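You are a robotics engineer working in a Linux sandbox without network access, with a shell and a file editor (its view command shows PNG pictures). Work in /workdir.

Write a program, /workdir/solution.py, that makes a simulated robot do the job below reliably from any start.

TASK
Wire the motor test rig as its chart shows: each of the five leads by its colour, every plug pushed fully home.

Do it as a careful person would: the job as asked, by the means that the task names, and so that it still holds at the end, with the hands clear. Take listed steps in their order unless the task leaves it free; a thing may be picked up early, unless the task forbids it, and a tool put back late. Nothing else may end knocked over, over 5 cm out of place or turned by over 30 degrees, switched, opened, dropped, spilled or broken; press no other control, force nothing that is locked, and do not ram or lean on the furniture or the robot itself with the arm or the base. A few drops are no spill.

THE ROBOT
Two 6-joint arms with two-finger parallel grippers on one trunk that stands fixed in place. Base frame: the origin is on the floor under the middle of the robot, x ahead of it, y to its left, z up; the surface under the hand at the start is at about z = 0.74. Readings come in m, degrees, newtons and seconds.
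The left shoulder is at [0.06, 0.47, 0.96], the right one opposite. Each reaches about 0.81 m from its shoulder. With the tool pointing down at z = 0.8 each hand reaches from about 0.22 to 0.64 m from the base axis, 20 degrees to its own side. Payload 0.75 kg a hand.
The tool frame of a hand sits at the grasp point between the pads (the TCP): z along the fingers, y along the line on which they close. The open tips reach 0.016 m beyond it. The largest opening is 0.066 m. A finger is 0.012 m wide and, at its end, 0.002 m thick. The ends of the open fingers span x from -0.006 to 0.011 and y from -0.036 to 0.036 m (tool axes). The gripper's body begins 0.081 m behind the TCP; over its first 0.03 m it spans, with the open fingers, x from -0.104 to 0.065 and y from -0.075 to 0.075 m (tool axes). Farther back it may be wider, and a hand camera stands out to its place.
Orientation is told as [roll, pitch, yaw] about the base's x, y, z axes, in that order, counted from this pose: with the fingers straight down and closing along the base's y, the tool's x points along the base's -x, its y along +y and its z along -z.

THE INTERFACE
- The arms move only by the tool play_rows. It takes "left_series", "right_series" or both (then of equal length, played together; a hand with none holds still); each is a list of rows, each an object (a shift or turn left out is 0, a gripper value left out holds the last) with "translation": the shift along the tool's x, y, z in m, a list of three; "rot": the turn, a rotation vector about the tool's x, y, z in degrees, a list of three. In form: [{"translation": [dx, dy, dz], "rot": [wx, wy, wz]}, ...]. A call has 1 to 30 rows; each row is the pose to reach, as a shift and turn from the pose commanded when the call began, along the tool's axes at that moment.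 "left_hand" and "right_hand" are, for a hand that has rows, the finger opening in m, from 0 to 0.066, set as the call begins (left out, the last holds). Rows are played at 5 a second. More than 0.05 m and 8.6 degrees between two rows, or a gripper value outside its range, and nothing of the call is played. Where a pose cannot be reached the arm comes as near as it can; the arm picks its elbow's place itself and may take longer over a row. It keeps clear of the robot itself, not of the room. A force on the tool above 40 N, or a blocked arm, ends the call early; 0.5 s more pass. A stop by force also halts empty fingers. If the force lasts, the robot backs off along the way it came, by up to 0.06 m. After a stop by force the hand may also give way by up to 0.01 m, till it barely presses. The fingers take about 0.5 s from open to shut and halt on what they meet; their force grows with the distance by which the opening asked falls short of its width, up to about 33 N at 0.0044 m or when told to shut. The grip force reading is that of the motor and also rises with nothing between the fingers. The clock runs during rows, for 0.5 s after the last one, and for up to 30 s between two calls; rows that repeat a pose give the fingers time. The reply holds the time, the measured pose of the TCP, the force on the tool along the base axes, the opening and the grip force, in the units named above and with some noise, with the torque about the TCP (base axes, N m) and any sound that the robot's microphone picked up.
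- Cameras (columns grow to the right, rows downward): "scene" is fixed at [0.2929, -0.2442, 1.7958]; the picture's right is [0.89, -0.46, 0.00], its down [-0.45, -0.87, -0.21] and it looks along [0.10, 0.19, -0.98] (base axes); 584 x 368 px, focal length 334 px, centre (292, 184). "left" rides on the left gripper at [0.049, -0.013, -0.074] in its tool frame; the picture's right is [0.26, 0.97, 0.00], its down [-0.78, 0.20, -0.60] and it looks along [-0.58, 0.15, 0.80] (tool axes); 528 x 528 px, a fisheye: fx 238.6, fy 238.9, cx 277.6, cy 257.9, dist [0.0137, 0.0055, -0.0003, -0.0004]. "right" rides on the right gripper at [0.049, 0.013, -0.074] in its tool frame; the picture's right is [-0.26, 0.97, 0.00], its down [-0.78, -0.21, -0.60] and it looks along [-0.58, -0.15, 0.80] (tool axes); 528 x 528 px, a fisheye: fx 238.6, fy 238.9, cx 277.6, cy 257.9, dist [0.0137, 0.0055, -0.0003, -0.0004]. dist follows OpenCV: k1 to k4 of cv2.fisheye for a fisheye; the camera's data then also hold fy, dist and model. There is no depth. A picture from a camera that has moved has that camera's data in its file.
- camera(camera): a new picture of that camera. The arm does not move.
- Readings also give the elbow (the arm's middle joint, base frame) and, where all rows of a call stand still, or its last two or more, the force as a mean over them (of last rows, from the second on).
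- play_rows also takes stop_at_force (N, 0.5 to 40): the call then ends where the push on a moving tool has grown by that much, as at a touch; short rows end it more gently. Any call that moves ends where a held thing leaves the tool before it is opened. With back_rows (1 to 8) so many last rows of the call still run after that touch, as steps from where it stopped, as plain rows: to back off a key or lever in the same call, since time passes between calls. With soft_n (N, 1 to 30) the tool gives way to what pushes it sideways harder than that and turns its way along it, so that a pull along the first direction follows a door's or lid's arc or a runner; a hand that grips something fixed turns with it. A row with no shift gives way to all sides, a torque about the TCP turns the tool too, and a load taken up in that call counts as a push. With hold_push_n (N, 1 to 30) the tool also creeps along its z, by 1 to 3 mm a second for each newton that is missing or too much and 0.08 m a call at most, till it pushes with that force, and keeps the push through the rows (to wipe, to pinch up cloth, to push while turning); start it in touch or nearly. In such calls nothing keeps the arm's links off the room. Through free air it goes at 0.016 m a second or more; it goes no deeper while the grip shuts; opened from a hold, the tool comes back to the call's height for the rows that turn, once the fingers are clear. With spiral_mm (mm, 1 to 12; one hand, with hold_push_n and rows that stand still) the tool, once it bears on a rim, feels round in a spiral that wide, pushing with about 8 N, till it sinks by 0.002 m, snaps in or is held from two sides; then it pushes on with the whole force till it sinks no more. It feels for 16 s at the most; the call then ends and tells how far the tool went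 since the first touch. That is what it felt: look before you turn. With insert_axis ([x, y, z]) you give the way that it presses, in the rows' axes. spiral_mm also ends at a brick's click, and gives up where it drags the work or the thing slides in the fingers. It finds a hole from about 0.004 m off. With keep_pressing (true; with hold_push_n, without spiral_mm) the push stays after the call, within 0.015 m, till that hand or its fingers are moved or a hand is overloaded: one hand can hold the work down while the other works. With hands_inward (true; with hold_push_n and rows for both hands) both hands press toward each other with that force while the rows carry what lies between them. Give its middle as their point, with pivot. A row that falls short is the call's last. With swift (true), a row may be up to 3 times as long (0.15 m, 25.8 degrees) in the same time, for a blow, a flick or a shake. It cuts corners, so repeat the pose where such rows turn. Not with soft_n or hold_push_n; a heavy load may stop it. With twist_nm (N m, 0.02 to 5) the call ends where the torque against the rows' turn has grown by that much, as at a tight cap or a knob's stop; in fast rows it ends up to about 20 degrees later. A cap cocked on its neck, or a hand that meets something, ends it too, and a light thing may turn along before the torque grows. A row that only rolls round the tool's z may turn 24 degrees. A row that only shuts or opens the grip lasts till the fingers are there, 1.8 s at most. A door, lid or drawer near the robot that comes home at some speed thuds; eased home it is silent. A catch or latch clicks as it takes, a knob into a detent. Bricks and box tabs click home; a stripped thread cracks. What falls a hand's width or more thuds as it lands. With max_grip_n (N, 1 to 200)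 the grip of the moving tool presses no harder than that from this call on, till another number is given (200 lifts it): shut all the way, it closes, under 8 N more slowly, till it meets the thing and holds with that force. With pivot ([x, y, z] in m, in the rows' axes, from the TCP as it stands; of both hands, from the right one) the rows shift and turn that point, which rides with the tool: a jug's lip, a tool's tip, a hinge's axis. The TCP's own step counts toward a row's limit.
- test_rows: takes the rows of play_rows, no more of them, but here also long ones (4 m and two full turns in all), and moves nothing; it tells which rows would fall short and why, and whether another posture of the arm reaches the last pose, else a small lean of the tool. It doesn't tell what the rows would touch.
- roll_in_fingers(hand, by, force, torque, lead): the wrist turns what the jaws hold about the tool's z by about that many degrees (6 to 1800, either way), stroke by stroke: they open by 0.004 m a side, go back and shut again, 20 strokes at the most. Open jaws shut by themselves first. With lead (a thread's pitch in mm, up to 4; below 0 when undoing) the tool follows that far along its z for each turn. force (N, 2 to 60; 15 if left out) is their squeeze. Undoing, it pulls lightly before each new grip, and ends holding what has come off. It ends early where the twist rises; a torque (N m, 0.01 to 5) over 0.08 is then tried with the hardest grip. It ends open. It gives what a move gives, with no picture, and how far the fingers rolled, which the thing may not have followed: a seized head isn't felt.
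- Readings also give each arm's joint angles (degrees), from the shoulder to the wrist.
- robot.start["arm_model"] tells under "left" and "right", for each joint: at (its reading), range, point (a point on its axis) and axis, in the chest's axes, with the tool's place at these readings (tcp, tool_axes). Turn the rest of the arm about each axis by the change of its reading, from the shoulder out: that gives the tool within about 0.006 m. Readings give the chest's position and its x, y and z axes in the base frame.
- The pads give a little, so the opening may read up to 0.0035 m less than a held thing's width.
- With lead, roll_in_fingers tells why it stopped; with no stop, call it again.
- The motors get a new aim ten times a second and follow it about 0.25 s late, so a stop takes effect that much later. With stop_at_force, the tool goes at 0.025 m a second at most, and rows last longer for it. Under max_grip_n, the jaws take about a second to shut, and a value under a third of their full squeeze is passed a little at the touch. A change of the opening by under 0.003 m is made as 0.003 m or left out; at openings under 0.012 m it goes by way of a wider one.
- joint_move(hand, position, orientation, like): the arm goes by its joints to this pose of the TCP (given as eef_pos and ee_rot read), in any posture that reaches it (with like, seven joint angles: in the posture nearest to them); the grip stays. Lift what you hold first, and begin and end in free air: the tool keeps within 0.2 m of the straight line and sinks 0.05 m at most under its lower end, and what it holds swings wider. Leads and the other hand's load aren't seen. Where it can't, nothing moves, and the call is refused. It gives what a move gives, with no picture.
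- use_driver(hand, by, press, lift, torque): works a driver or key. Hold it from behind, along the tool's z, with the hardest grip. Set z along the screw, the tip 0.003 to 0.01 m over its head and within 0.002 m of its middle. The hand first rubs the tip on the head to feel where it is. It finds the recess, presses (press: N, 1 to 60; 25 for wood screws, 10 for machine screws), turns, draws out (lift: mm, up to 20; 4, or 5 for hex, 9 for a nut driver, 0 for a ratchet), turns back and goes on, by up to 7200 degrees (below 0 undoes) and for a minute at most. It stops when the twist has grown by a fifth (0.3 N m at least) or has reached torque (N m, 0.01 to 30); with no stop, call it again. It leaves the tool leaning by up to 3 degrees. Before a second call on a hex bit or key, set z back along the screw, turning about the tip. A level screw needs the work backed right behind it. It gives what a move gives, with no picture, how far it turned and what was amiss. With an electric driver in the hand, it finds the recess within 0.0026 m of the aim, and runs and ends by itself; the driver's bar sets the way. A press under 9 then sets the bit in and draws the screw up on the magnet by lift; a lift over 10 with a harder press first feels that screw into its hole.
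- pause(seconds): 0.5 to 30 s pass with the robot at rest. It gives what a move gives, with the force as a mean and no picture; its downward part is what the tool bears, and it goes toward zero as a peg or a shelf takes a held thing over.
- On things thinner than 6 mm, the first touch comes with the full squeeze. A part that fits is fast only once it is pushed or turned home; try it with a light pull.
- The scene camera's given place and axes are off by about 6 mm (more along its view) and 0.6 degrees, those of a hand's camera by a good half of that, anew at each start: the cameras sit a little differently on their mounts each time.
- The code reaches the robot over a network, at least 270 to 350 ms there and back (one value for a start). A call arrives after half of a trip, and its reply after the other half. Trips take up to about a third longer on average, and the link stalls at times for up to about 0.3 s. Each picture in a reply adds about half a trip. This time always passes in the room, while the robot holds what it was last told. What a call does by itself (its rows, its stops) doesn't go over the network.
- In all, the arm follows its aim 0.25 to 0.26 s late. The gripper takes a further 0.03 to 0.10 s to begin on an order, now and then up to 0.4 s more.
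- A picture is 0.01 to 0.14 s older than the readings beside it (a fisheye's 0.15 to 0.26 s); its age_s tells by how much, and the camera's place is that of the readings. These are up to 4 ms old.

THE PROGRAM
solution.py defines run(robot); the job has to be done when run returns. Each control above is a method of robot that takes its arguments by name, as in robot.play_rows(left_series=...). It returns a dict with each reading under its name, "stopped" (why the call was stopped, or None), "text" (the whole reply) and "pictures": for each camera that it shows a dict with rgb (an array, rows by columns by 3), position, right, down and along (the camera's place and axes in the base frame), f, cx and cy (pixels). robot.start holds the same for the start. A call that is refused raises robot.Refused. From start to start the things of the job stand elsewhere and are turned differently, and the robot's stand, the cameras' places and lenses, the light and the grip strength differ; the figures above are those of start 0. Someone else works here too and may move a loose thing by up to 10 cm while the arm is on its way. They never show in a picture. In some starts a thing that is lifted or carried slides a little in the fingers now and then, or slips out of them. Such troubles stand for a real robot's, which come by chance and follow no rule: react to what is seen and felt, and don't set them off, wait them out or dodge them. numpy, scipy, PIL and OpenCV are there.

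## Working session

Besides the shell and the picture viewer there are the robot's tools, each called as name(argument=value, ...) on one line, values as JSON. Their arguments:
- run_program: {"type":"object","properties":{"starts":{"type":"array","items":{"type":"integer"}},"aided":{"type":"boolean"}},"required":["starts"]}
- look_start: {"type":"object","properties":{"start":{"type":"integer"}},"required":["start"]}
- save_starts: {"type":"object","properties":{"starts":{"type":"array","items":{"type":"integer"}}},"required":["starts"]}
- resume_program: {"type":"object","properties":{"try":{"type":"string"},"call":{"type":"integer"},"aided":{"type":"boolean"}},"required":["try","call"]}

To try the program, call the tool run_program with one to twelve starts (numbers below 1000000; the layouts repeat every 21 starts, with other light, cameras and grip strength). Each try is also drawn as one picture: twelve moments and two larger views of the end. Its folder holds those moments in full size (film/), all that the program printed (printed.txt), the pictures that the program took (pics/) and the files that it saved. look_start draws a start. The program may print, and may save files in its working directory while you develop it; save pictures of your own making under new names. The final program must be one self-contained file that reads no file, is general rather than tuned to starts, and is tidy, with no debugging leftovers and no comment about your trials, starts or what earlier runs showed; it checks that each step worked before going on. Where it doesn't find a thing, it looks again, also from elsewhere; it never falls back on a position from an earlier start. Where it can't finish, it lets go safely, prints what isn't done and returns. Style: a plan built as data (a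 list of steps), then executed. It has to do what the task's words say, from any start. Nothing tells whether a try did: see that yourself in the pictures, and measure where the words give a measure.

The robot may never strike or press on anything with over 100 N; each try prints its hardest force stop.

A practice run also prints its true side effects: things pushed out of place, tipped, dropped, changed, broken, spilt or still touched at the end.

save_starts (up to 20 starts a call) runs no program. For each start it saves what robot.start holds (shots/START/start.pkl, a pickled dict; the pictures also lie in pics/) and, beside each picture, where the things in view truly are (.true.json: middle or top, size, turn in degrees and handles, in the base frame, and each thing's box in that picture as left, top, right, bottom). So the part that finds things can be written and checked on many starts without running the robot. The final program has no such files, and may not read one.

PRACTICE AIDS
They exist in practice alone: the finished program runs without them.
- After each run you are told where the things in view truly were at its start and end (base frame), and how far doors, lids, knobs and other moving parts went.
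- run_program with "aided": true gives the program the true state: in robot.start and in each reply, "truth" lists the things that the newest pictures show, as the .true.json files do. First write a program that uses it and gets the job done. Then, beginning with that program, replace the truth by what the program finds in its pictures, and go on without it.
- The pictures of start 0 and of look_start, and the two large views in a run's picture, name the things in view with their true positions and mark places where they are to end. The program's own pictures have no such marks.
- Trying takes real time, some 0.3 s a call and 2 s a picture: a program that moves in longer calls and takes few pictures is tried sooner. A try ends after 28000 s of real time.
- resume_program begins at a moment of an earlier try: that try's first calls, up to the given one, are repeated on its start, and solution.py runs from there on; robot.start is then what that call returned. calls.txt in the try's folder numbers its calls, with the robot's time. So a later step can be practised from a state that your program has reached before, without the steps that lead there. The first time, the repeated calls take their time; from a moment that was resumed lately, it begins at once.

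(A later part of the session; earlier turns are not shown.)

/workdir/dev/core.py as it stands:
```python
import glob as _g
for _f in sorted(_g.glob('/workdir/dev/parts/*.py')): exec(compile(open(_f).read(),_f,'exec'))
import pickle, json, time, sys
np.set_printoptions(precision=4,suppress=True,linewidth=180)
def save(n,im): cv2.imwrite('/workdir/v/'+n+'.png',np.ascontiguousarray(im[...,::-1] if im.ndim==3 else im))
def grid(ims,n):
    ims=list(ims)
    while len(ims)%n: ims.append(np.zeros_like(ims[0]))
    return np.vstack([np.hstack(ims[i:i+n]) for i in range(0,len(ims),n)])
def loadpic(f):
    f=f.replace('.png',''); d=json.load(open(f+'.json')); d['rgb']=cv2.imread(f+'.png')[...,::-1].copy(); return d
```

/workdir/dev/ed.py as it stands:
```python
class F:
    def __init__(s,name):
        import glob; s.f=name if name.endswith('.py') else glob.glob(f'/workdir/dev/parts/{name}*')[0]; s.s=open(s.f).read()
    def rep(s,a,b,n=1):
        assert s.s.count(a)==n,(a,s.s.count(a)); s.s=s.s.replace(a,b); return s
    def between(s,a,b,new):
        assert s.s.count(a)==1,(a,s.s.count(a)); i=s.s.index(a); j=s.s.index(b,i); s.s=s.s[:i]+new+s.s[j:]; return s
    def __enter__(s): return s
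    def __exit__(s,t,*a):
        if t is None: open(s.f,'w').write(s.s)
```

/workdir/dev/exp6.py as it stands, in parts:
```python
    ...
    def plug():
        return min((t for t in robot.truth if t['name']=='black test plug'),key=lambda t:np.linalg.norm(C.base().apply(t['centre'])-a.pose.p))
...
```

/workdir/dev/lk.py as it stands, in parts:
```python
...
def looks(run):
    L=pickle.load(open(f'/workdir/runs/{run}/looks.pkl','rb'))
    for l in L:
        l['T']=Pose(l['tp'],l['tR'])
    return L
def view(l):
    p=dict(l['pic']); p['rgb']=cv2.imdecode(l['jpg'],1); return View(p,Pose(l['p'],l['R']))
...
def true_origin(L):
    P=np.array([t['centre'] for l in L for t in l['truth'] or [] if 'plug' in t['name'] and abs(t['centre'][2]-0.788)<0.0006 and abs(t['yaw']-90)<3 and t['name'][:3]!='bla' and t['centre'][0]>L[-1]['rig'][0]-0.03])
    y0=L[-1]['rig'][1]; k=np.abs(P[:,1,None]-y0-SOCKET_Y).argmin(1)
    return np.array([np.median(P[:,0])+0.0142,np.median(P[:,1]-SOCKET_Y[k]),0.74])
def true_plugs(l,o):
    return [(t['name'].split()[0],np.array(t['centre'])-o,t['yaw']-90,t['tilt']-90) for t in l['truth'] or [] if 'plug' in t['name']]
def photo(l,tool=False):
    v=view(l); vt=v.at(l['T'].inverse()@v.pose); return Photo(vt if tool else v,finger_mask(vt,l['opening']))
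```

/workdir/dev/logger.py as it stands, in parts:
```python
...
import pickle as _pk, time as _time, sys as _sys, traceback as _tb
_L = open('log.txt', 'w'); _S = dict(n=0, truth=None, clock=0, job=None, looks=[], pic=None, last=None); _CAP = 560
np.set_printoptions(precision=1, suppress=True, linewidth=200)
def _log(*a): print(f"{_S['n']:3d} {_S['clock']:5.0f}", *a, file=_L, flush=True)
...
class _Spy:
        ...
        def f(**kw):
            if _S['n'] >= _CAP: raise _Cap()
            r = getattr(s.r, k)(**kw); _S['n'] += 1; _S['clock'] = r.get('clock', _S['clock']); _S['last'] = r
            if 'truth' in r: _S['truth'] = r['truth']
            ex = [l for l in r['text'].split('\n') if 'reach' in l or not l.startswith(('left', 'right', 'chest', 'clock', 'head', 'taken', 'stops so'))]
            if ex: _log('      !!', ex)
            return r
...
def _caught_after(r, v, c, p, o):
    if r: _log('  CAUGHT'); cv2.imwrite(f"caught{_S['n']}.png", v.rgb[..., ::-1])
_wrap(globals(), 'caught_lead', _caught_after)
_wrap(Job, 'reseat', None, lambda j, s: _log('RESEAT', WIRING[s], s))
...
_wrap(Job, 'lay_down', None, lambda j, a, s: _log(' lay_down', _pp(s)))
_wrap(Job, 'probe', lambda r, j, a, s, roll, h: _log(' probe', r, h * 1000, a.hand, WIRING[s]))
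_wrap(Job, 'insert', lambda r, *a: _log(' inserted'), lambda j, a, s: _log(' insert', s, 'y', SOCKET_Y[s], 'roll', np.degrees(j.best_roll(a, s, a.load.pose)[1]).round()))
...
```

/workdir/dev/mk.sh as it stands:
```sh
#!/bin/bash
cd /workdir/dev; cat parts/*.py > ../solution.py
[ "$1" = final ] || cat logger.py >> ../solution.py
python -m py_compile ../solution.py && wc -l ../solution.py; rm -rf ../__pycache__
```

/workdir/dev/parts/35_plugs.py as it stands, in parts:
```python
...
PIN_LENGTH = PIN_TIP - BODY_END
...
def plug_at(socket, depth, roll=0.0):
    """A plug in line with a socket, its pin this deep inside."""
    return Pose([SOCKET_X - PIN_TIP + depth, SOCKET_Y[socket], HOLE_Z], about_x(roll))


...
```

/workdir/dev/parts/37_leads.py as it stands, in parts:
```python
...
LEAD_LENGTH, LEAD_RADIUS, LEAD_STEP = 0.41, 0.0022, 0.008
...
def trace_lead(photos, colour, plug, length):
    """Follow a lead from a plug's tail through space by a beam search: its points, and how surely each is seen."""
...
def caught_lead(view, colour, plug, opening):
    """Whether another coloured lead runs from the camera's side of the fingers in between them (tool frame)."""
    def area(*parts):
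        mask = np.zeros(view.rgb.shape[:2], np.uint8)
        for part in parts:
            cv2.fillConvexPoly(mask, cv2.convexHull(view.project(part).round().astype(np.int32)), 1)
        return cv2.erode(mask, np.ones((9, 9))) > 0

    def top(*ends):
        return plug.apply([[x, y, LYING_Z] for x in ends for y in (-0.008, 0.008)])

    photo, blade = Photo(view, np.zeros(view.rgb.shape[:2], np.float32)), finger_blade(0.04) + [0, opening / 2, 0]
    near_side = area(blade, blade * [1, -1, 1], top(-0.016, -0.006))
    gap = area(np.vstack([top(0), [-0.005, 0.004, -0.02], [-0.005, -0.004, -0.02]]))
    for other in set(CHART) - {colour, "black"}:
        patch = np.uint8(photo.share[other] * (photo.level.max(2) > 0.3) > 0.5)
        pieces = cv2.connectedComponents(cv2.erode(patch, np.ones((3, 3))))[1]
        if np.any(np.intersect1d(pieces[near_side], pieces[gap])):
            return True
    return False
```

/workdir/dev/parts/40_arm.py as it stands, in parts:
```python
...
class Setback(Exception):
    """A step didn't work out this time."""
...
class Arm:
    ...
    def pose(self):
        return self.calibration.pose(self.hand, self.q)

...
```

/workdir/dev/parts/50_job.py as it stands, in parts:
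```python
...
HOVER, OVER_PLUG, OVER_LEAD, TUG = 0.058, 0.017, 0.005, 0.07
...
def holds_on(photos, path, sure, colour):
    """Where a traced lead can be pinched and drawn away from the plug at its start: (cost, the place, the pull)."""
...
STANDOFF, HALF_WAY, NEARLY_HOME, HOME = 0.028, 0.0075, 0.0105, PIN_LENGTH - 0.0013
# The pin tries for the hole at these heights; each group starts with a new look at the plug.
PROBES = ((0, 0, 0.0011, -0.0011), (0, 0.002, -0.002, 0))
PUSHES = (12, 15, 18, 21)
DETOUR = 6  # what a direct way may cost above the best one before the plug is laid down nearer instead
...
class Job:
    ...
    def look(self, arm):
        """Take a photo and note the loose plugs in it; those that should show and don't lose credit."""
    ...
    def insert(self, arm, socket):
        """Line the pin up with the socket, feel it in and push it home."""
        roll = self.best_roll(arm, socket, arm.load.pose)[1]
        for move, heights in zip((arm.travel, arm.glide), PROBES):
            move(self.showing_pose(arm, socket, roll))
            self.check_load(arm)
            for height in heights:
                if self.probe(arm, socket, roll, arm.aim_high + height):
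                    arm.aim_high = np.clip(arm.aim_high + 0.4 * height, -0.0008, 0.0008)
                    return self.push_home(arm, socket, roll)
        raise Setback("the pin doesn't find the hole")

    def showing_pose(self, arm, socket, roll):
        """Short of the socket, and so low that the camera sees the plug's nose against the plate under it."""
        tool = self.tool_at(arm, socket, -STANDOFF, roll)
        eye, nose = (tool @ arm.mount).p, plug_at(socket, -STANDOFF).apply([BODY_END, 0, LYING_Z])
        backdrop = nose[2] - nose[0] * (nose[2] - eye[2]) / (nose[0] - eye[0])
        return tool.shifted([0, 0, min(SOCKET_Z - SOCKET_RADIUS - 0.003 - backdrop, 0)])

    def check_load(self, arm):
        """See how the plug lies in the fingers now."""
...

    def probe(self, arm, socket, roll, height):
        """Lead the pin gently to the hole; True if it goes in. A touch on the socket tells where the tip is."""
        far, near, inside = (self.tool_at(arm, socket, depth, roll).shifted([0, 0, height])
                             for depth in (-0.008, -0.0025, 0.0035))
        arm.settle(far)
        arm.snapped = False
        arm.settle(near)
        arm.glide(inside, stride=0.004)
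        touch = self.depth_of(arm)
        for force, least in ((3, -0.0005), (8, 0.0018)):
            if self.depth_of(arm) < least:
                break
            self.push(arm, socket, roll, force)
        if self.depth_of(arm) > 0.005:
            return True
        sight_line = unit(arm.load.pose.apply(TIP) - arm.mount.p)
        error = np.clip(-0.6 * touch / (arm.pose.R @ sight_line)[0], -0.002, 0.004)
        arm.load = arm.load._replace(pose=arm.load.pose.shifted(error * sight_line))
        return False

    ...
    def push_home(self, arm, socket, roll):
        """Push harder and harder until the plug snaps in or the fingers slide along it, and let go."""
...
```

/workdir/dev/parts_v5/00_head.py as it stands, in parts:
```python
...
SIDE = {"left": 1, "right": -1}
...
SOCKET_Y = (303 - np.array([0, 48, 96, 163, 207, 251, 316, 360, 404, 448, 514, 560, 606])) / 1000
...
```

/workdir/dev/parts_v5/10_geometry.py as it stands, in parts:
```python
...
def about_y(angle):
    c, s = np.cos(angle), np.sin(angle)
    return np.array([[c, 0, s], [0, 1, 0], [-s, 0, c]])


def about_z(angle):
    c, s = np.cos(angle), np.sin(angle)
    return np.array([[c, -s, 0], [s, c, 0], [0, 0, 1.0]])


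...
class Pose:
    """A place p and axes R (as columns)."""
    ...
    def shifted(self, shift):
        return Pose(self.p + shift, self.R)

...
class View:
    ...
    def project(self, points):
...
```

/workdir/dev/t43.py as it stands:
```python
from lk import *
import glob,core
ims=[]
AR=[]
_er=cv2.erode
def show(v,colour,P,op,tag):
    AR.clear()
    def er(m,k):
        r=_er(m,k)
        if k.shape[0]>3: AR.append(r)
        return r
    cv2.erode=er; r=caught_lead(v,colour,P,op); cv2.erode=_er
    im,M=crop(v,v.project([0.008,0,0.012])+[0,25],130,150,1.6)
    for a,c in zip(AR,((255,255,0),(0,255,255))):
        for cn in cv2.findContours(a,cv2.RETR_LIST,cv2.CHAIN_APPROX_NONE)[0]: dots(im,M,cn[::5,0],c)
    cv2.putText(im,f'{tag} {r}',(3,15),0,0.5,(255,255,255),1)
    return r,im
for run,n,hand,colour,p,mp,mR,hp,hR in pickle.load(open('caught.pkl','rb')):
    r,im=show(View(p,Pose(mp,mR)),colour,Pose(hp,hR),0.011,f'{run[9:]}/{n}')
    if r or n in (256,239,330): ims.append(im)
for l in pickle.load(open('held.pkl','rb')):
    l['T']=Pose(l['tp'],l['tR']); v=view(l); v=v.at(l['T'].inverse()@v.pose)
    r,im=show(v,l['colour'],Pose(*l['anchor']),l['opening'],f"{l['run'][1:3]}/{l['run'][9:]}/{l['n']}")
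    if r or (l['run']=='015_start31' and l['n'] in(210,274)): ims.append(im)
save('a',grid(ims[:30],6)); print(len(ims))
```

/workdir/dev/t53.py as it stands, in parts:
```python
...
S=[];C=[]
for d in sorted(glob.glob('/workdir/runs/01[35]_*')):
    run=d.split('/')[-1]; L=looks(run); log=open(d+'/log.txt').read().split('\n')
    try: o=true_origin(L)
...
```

View /workdir/v/a.png

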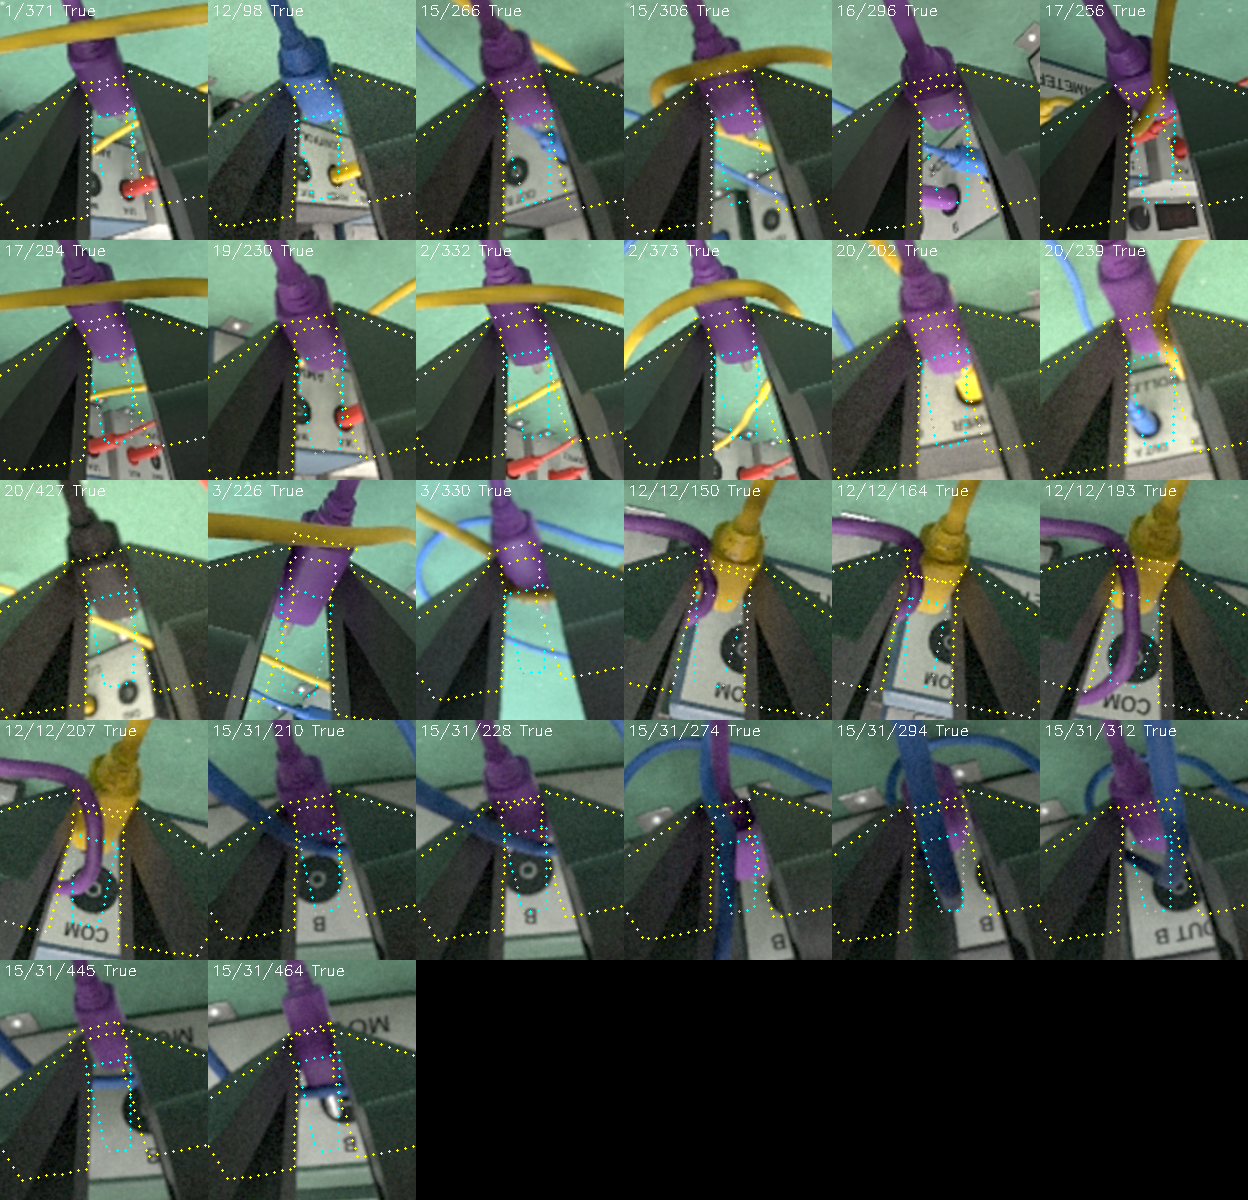

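```bash
cd /workdir/dev; sed -i 's/finger_blade(0.04) + \[0, opening \/ 2, 0\]/finger_blade(0.04) + [0, opening \/ 2 + 0.003, 0]/' parts/37_leads.py; sed -i "s/l\['n'\] in(210,274)/l['n'] in(210,274,294,312,445,464)/" t43.py; python t43.py
```

```text
14
```

View /workdir/v/a.png

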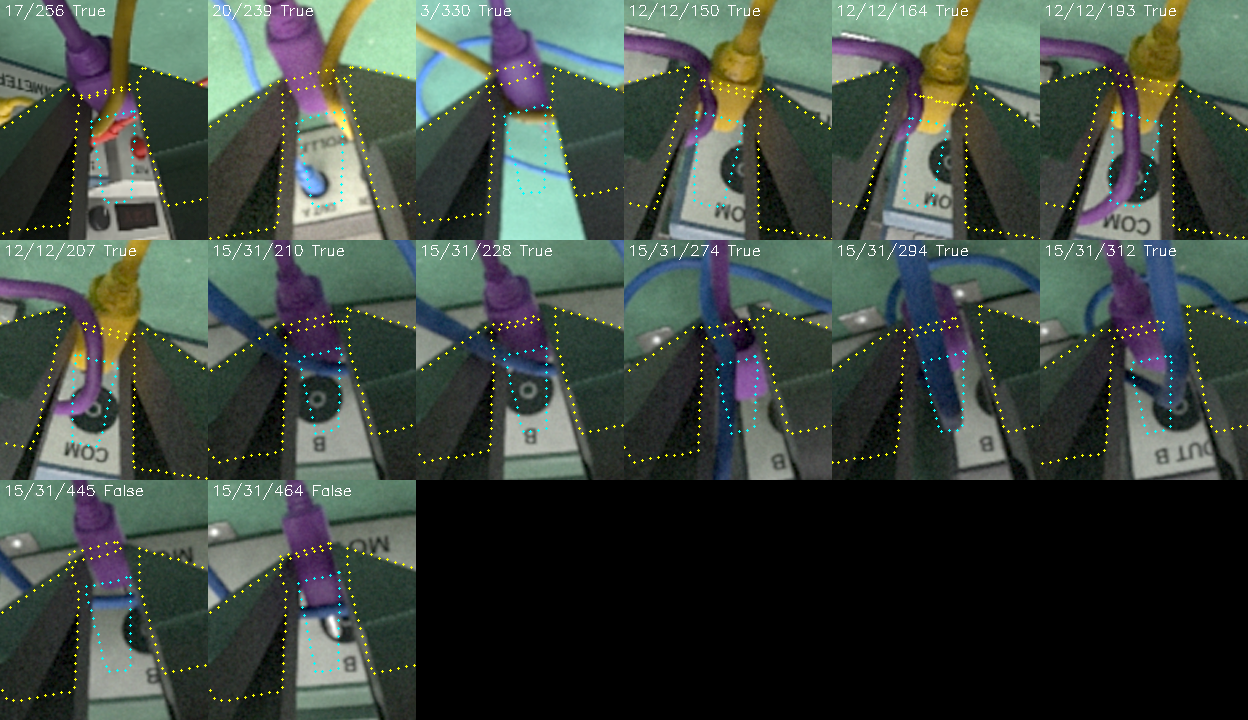

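```bash
cd /workdir/dev; cat > t56.py <<'EOF'
from lk import *
import glob,re
ims=[]
for d in sorted(glob.glob('/workdir/runs/01[35]_*')):
    run=d.split('/')[-1]; log=open(d+'/log.txt').read().split('\n'); T=[x for x in log if ' TUG ' in x]
    if not T or run[9:] in ('0','1','2','16','20','19'): continue
    L=looks(run); o=true_origin(L)
    for x in T[:3]:
        m=re.match(r' *(\d+) +\d+ TUG (\w+) \[(.*)\] y(\S+) p(\S+)',x)
        if not m: continue
        n,c=int(m[1]),m[2]; plug=Pose(np.array(m[3].split(),float)/1000,about_z(np.radians(float(m[4])))@about_y(-np.radians(float(m[5]))))
        LL=[l for l in L if n<l['n']<=n+14][:6]
        if len(LL)<6: continue
        P=[photo(l) for l in LL]; tp=[t for l in LL for t in true_plugs(l,o) if t[0]==c and abs(t[1][2]-0.048)<0.002 and t[1][0]>-0.02]
        v=min(P,key=lambda p:np.linalg.norm(p.view.pose.p[:2]-plug.p[:2]+[0.03,0])).view; im=(255*(v.rgb/200).clip(0,1)**0.7).astype(np.uint8).copy()
        path,sure=trace_lead(P,c,plug,LEAD_LENGTH/2)
        for p,s in zip(v.project(path),sure): cv2.circle(im,tuple(p.round().astype(int)),2,(255,255,255) if s>0.6 else (0,0,0),-1)
        H=sorted(holds_on(P,path,sure,c),key=lambda h:h[0])
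        if H: a,b=v.project([H[0][1].p,H[0][1].p+H[0][2]]).round().astype(int); cv2.arrowedLine(im,tuple(a),tuple(b),(255,255,255),2)
        if tp:
            s=int(np.abs(SOCKET_Y-tp[0][1][1]).argmin()); path,sure=trace_lead(P,c,plug_at(s,PIN_LENGTH),LEAD_LENGTH)
            for p,s in zip(v.project(path),sure): cv2.circle(im,tuple(p.round().astype(int)),4,(0,255,255) if s>0.6 else (0,90,90),1)
        im=im[::-1,::-1][200:,60:470].copy(); cv2.putText(im,f'{run[1:3]}/{run[9:]}/{n} {c}',(5,20),0,0.6,(255,255,0),2); ims.append(im); del P
save('a',grid(ims[:16],4)); print(len(ims))
EOF
time python t56.py
```

```text
17
real	0m33.014s
user	0m31.058s
sys	0m0.338s
```

View /workdir/v/a.png

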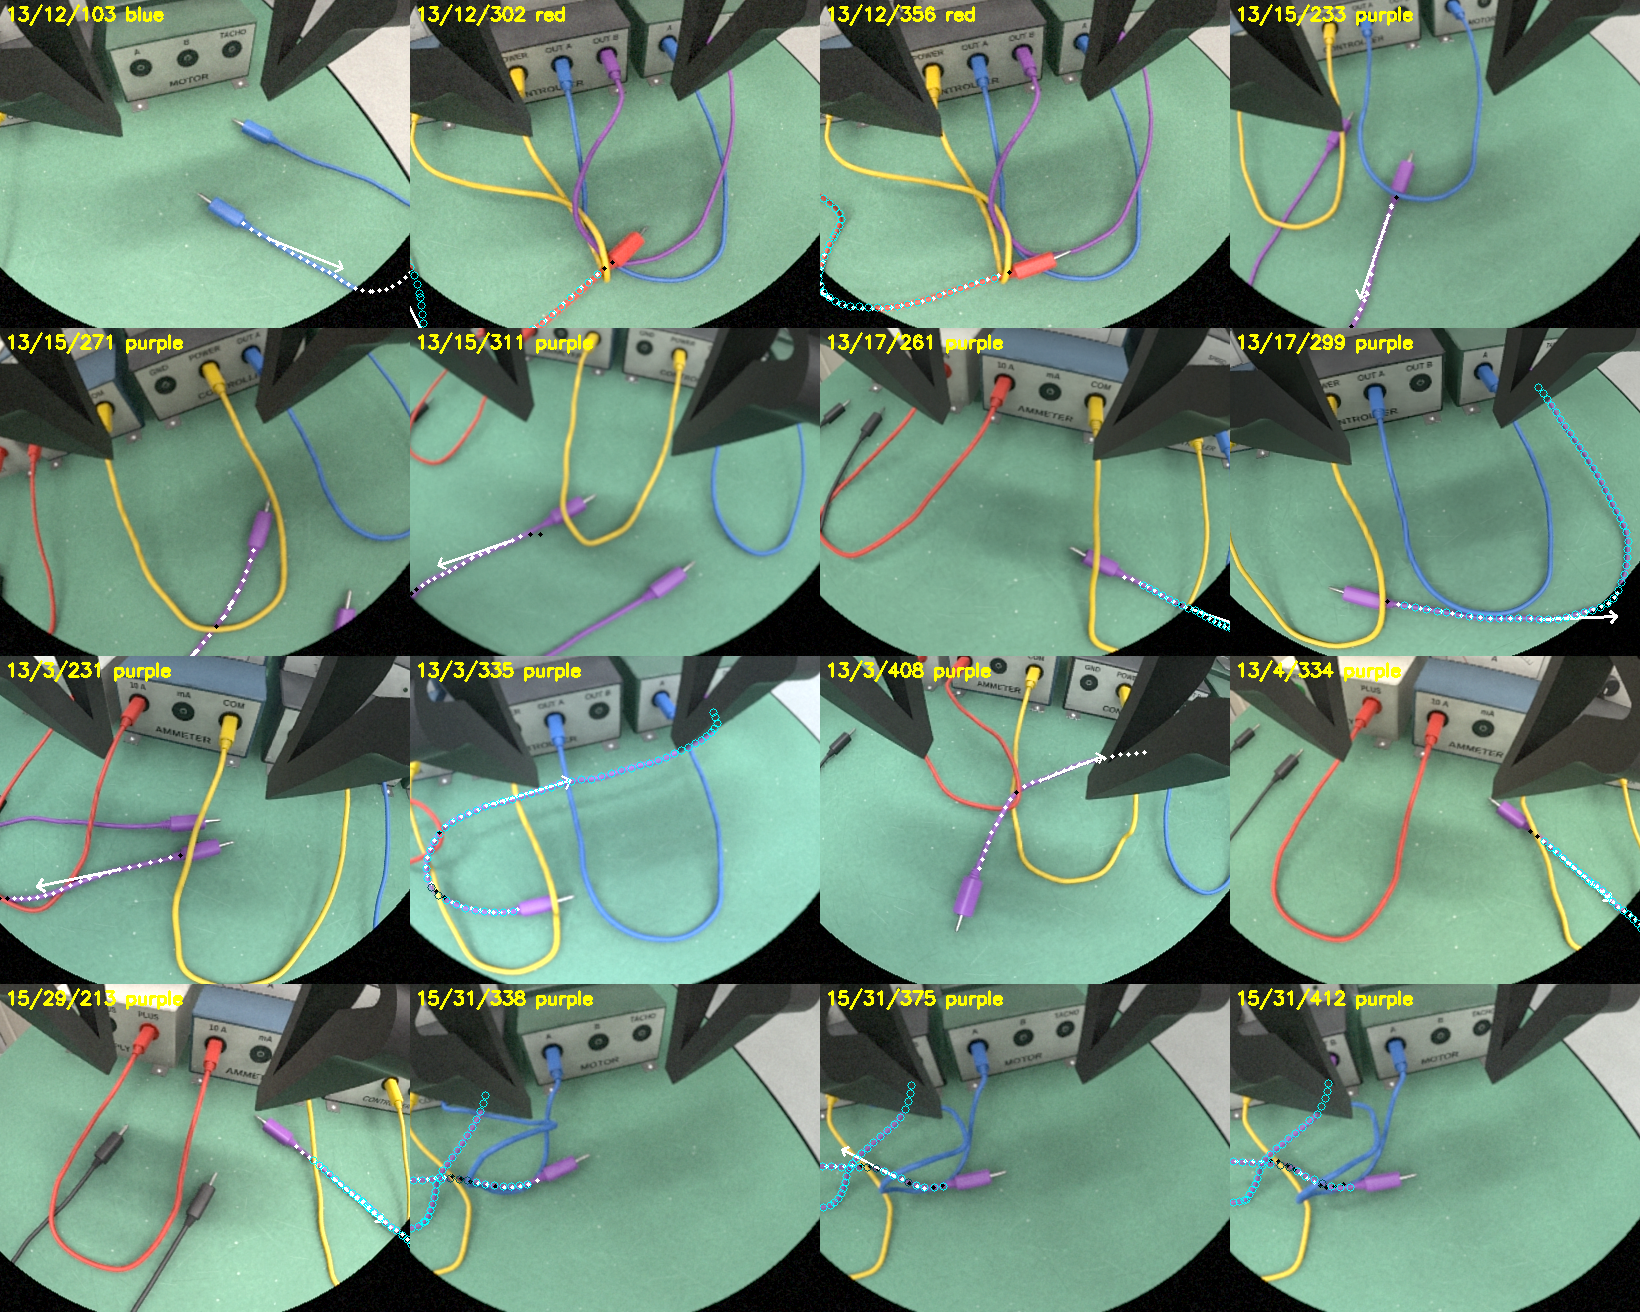

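```bash
cd /workdir/dev; cat ../runs/01[0-5]_*/log.txt | grep '!!' | sed -E 's/^.*!! //; s/[0-9]+/N/g' | cut -c1-150 | sort | uniq -c | sort -rn | head; cat > e65.py <<'EOF'
from ed import F
with F('50') as f:
    f.between('# The pin tries for the hole','PUSHES =','''# The pin tries for the hole at these offsets (mm, to the hand's own side and up); each group starts with a new look.
PROBES = (((0, 0), (0, 0), (0, 1.1), (0, -1.1)), ((0, 0), (1.3, 0), (0, 2), (0, -2), (-1.3, 0), (1, 0.8), (0, -0.8)))
''')
    f.between('        for move, heights in','        raise Setback("the pin doesn','''        for move, offsets in zip((arm.travel, arm.glide), PROBES):
            move(self.showing_pose(arm, socket, roll))
            self.check_load(arm)
            for aside, up in np.array(offsets) / 1000:
                if self.probe(arm, socket, roll, [0, SIDE[arm.hand] * aside, arm.aim_high + up]):
                    arm.aim_high = np.clip(arm.aim_high + 0.4 * up, -0.0008, 0.0008)
                    return self.push_home(arm, socket, roll)
''')
    f.rep('def probe(self, arm, socket, roll, height):','def probe(self, arm, socket, roll, offset):')
    f.rep('''.shifted([0, 0, height])
                             for depth in''','''.shifted(offset) for depth in''')
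with F('logger.py') as f:
    f.rep("_log(' probe', r, h * 1000,","_log(' probe', r, '%.1f,%.1f' % (h[1] * 1000, h[2] * 1000),")
    f.rep("""    if r: _log('  CAUGHT'); cv2.imwrite(f"caught{_S['n']}.png", v.rgb[..., ::-1])""","""    if r: _log('  CAUGHT')
    cv2.imwrite(f"{'caught' if r else 'lift'}{_S['n']}.jpg", v.rgb[..., ::-1])""")
    f.rep("_CAP = 560","_CAP = 700")
EOF
python e65.py; ./mk.sh; awk 'length>125' parts/*.py | cut -c1-60
```

```text
    417 ['heard: snap']
      5 ['stopped in row N (right hand): the force on the tool passed its limit at N N (the readings are from after the stop); the commanded pose is now the m
      3 ['stopped in row N (right hand): the held thing left the tool; the commanded pose is now the measured one']
      3 ['stopped in row N (left hand): the force on the tool passed its limit at N N (the readings are from after the stop); the commanded pose is now the me
      1 ['stopped in row N (left hand): the held thing left the tool; the commanded pose is now the measured one']
      1 ['stopped in row N (left hand): the arm was blocked; the commanded pose is now the measured one']
      1 ['heard: pop']
1793 ../solution.py
        cost = np.hypot(2 * (spots[:, 0] - near.p[0]), spots
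        for sockets, member in ((self.seated, depth > HOME),
```

```bash
cd /workdir/dev; grep -B4 -A7 "!!.*held thing left" ../runs/01[0-5]_*/log.txt | grep -vE "sight|true |saw" | sed -E 's,^../runs/,,; s,/log.txt,,' | cut -c1-150
```

```text
010_start3-285   658   pinch True [ -86.8 -102.5    9.6] y-31 p1.6 r-0 [ 1.   0.8 26. ]
010_start3-286   660   glide [ -94.2 -102.5   56.1] err [-0.3  1.9 -5. ] [0.2 0.3 0.1] dq -0.32 3.04 -0.27 0.40 -0.16 -0.08 F [ 3.4 -7.  -4.3]
010_start3-286   660  picked [ -9.5   0.  -13.6] y0 p-40.5 r0
010_start3-286   660  insert 5 y 0.052 roll -0.0
010_start3:287   663       !! ['stopped in row 10 (left hand): the held thing left the tool; the commanded pose is now the measured one']
010_start3-287   663 RECOVER Halted('stopped in row 10 (left hand): the held thing left the tool; the commanded pose is now the measured one')
010_start3-288   665   grip 0.026 0.026 [-54.6  53.2  98.1]
010_start3-288   665 PLUG_IN purple 9
010_start3-288   665 SEARCH purple 9
010_start3-289   666   glide [-54.6  53.2 120. ] err [ 0.1  1.6 -3.3] [0.5 0.2 0.2] dq -0.06 2.94 0.35 0.32 0.21 -0.13 F [-0.5 -0.7 -3.2]
010_start3-290   667   jump left [-64.6  54.8 126.7] err [ 1.7 -1.  -1.6] [-0.5 -0.4 -0.1] dq -0.13 2.08 0.06 -0.05 -0.38 0.31 F [ 4.1 -4.9 -2.2]
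010_start3-291   671   travel left [-208.6  330.4  219.3] err [-1.6  1.6  0.4] [ 0.2 -0.2  0.3] dq 0.31 1.13 -0.04 -0.07 0.12 0.39 F [ 3.3 -1.9  0.2]
--
011_start4-196   395   press 12 x 10.6 tip [  10.2 -255.4   50.1] err [-0.5  1.4  1.6] [-0.1 -0.2  0.5] dq 3.19 0.51 2.40 1.22 0.67 0.13 F [-22.7  -5.
011_start4-197   397   press 15 x 12.7 tip [  14.1 -255.1   50.7] err [1.2 1.7 2.1] [-0.2 -0.4  0.6] dq 3.82 0.79 2.38 1.39 0.90 0.19 F [-24.   -3.6  
011_start4-198   399   press 18 x 12.8 tip [  16.9 -255.3   51.8] err [3.8 1.4 2.9] [-0.1 -0.9  0.6] dq 4.37 1.03 2.47 1.11 0.83 0.71 F [-20.9  -0.7  
011_start4-199   401   press 21 x 12.8 tip [  19.2 -255.2   52.6] err [6.  1.3 3.6] [ 0.1 -1.2  0.8] dq 4.80 1.21 2.63 1.51 0.55 0.35 F [-22.2  -0.4  
011_start4:200   402       !! ['stopped in row 1 (right hand): the held thing left the tool; the commanded pose is now the measured one']
011_start4-200   402 RECOVER Halted('stopped in row 1 (right hand): the held thing left the tool; the commanded pose is now the measured one')
011_start4-201   406   glide [ -55.1 -258.    73.4] err [-0.8 -1.  -3.1] [-0.3  0.   0.2] dq -0.19 2.05 0.13 -0.41 0.05 0.33 F [ 3.8  2.4 -1.9]
011_start4-202   407   grip 0.026 0.0259 [ -56.9 -258.    70.5]
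011_start4-202   407 PLUG_IN purple [9, 11]
011_start4-202   407 SEARCH purple 2
011_start4-203   409   glide [ -56.9 -258.   120. ] err [ 0.7  1.3 -1.2] [ 0.1  0.1 -0.2] dq 0.10 2.07 0.79 -0.19 0.15 0.53 F [-0.5 -0.5 -2.3]
011_start4-204   410   jump right [ -66.1 -256.7  128.8] err [ 3.   0.3 -3.3] [ 0.2 -0.1 -0.2] dq -0.12 1.65 0.16 -0.33 -0.36 0.58 F [ 3.9  3.5 -2.8]
--
011_start4-265   537  probe True 2.0 right purple
011_start4-266   539   press 12 x 8.8 tip [   7.6 -142.5   50.5] err [-1.2  2.4  2. ] [-0.7 -0.2  0.7] dq 4.51 0.71 1.67 1.76 0.39 -0.21 F [-23.4  -7.
011_start4-267   540   press 15 x 10.1 tip [  11.  -142.7   50.7] err [0.7 2.2 2.1] [-0.4 -0.4  0.6] dq 5.33 0.95 1.77 1.83 0.16 0.29 F [-23.   -4.1  
011_start4-268   542   press 18 x 12.8 tip [  15.4 -142.6   51.3] err [2.3 2.2 2.6] [-0.6 -0.7  0.9] dq 6.21 1.14 1.83 1.98 0.10 0.14 F [-23.4  -4.   
011_start4:269   544       !! ['stopped in row 4 (right hand): the held thing left the tool; the commanded pose is now the measured one']
011_start4-269   544 RECOVER Halted('stopped in row 4 (right hand): the held thing left the tool; the commanded pose is now the measured one')
011_start4-270   548   glide [ -56.8 -146.9   75.5] err [ 0.4 -0.5 -3.3] [0.1 0.1 0.2] dq -0.34 2.26 0.04 0.29 -0.70 -0.08 F [ 3.5  3.8 -3.2]
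011_start4-271   549   grip 0.026 0.0259 [ -55.8 -147.5   72.8]
011_start4-271   549 PLUG_IN purple [9, 11]
011_start4-271   549 SEARCH purple 2
011_start4-272   551   glide [ -55.8 -147.5  120. ] err [-0.8  2.3 -2.5] [0.2 0.1 0.4] dq -0.20 2.23 1.01 -0.43 -0.59 0.79 F [ 0.   0.2 -3.4]
011_start4-273   552   jump right [ -66.6 -145.1  127.5] err [ 2.8  0.8 -4. ] [-0.1  0.2 -0.1] dq -0.20 1.98 -0.27 0.37 -0.07 -0.17 F [ 3.4  3.6 -2.5]
--
012_start4-279   565   press 8 x 4.5 tip [   6.9 -143.6   50.7] err [2.3 1.2 2.2] [-0.1 -0.3  0.6] dq 2.83 0.69 1.06 1.08 -0.06 -0.05 F [-11.5  -3.3  
012_start4-279   565  probe True 0.0 right purple
012_start4-280   567   press 12 x 9.4 tip [   9.1 -142.3   50.7] err [-0.5  2.3  2.1] [-0.6 -0.3  1.1] dq 4.47 0.67 1.68 1.59 0.12 -0.25 F [-22.7  -6.
012_start4-281   569   press 15 x 11.6 tip [  10.6 -142.1   50.6] err [-1.1  2.6  2. ] [-0.6 -0.4  1. ] dq 5.57 0.77 1.98 1.85 0.23 0.17 F [-23.   -4.
012_start4:282   571       !! ['stopped in row 4 (right hand): the held thing left the tool; the commanded pose is now the measured one']
012_start4-283   572   grip 0.021 0.021 [ -11.  -147.1   76.6]
012_start4-284   574   glide [ -23.  -147.1  106.6] err [-1.2  0.3 -3.1] [-0.3  0.1  0.3] dq -0.06 2.33 0.01 -0.50 -0.14 0.72 F [ 3.7  3.9 -2.4]
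012_start4-285   574 RECOVER Setback("the plug didn't snap home")
012_start4-285   574 RESEAT purple 9
012_start4-286   577   glide [ -23.9 -147.3  120. ] err [ 0.8  1.7 -1.8] [-0.4  0.1  0.3] dq -0.04 2.58 0.30 -0.08 0.17 0.03 F [ 0.7  1.7 -3.4]
```

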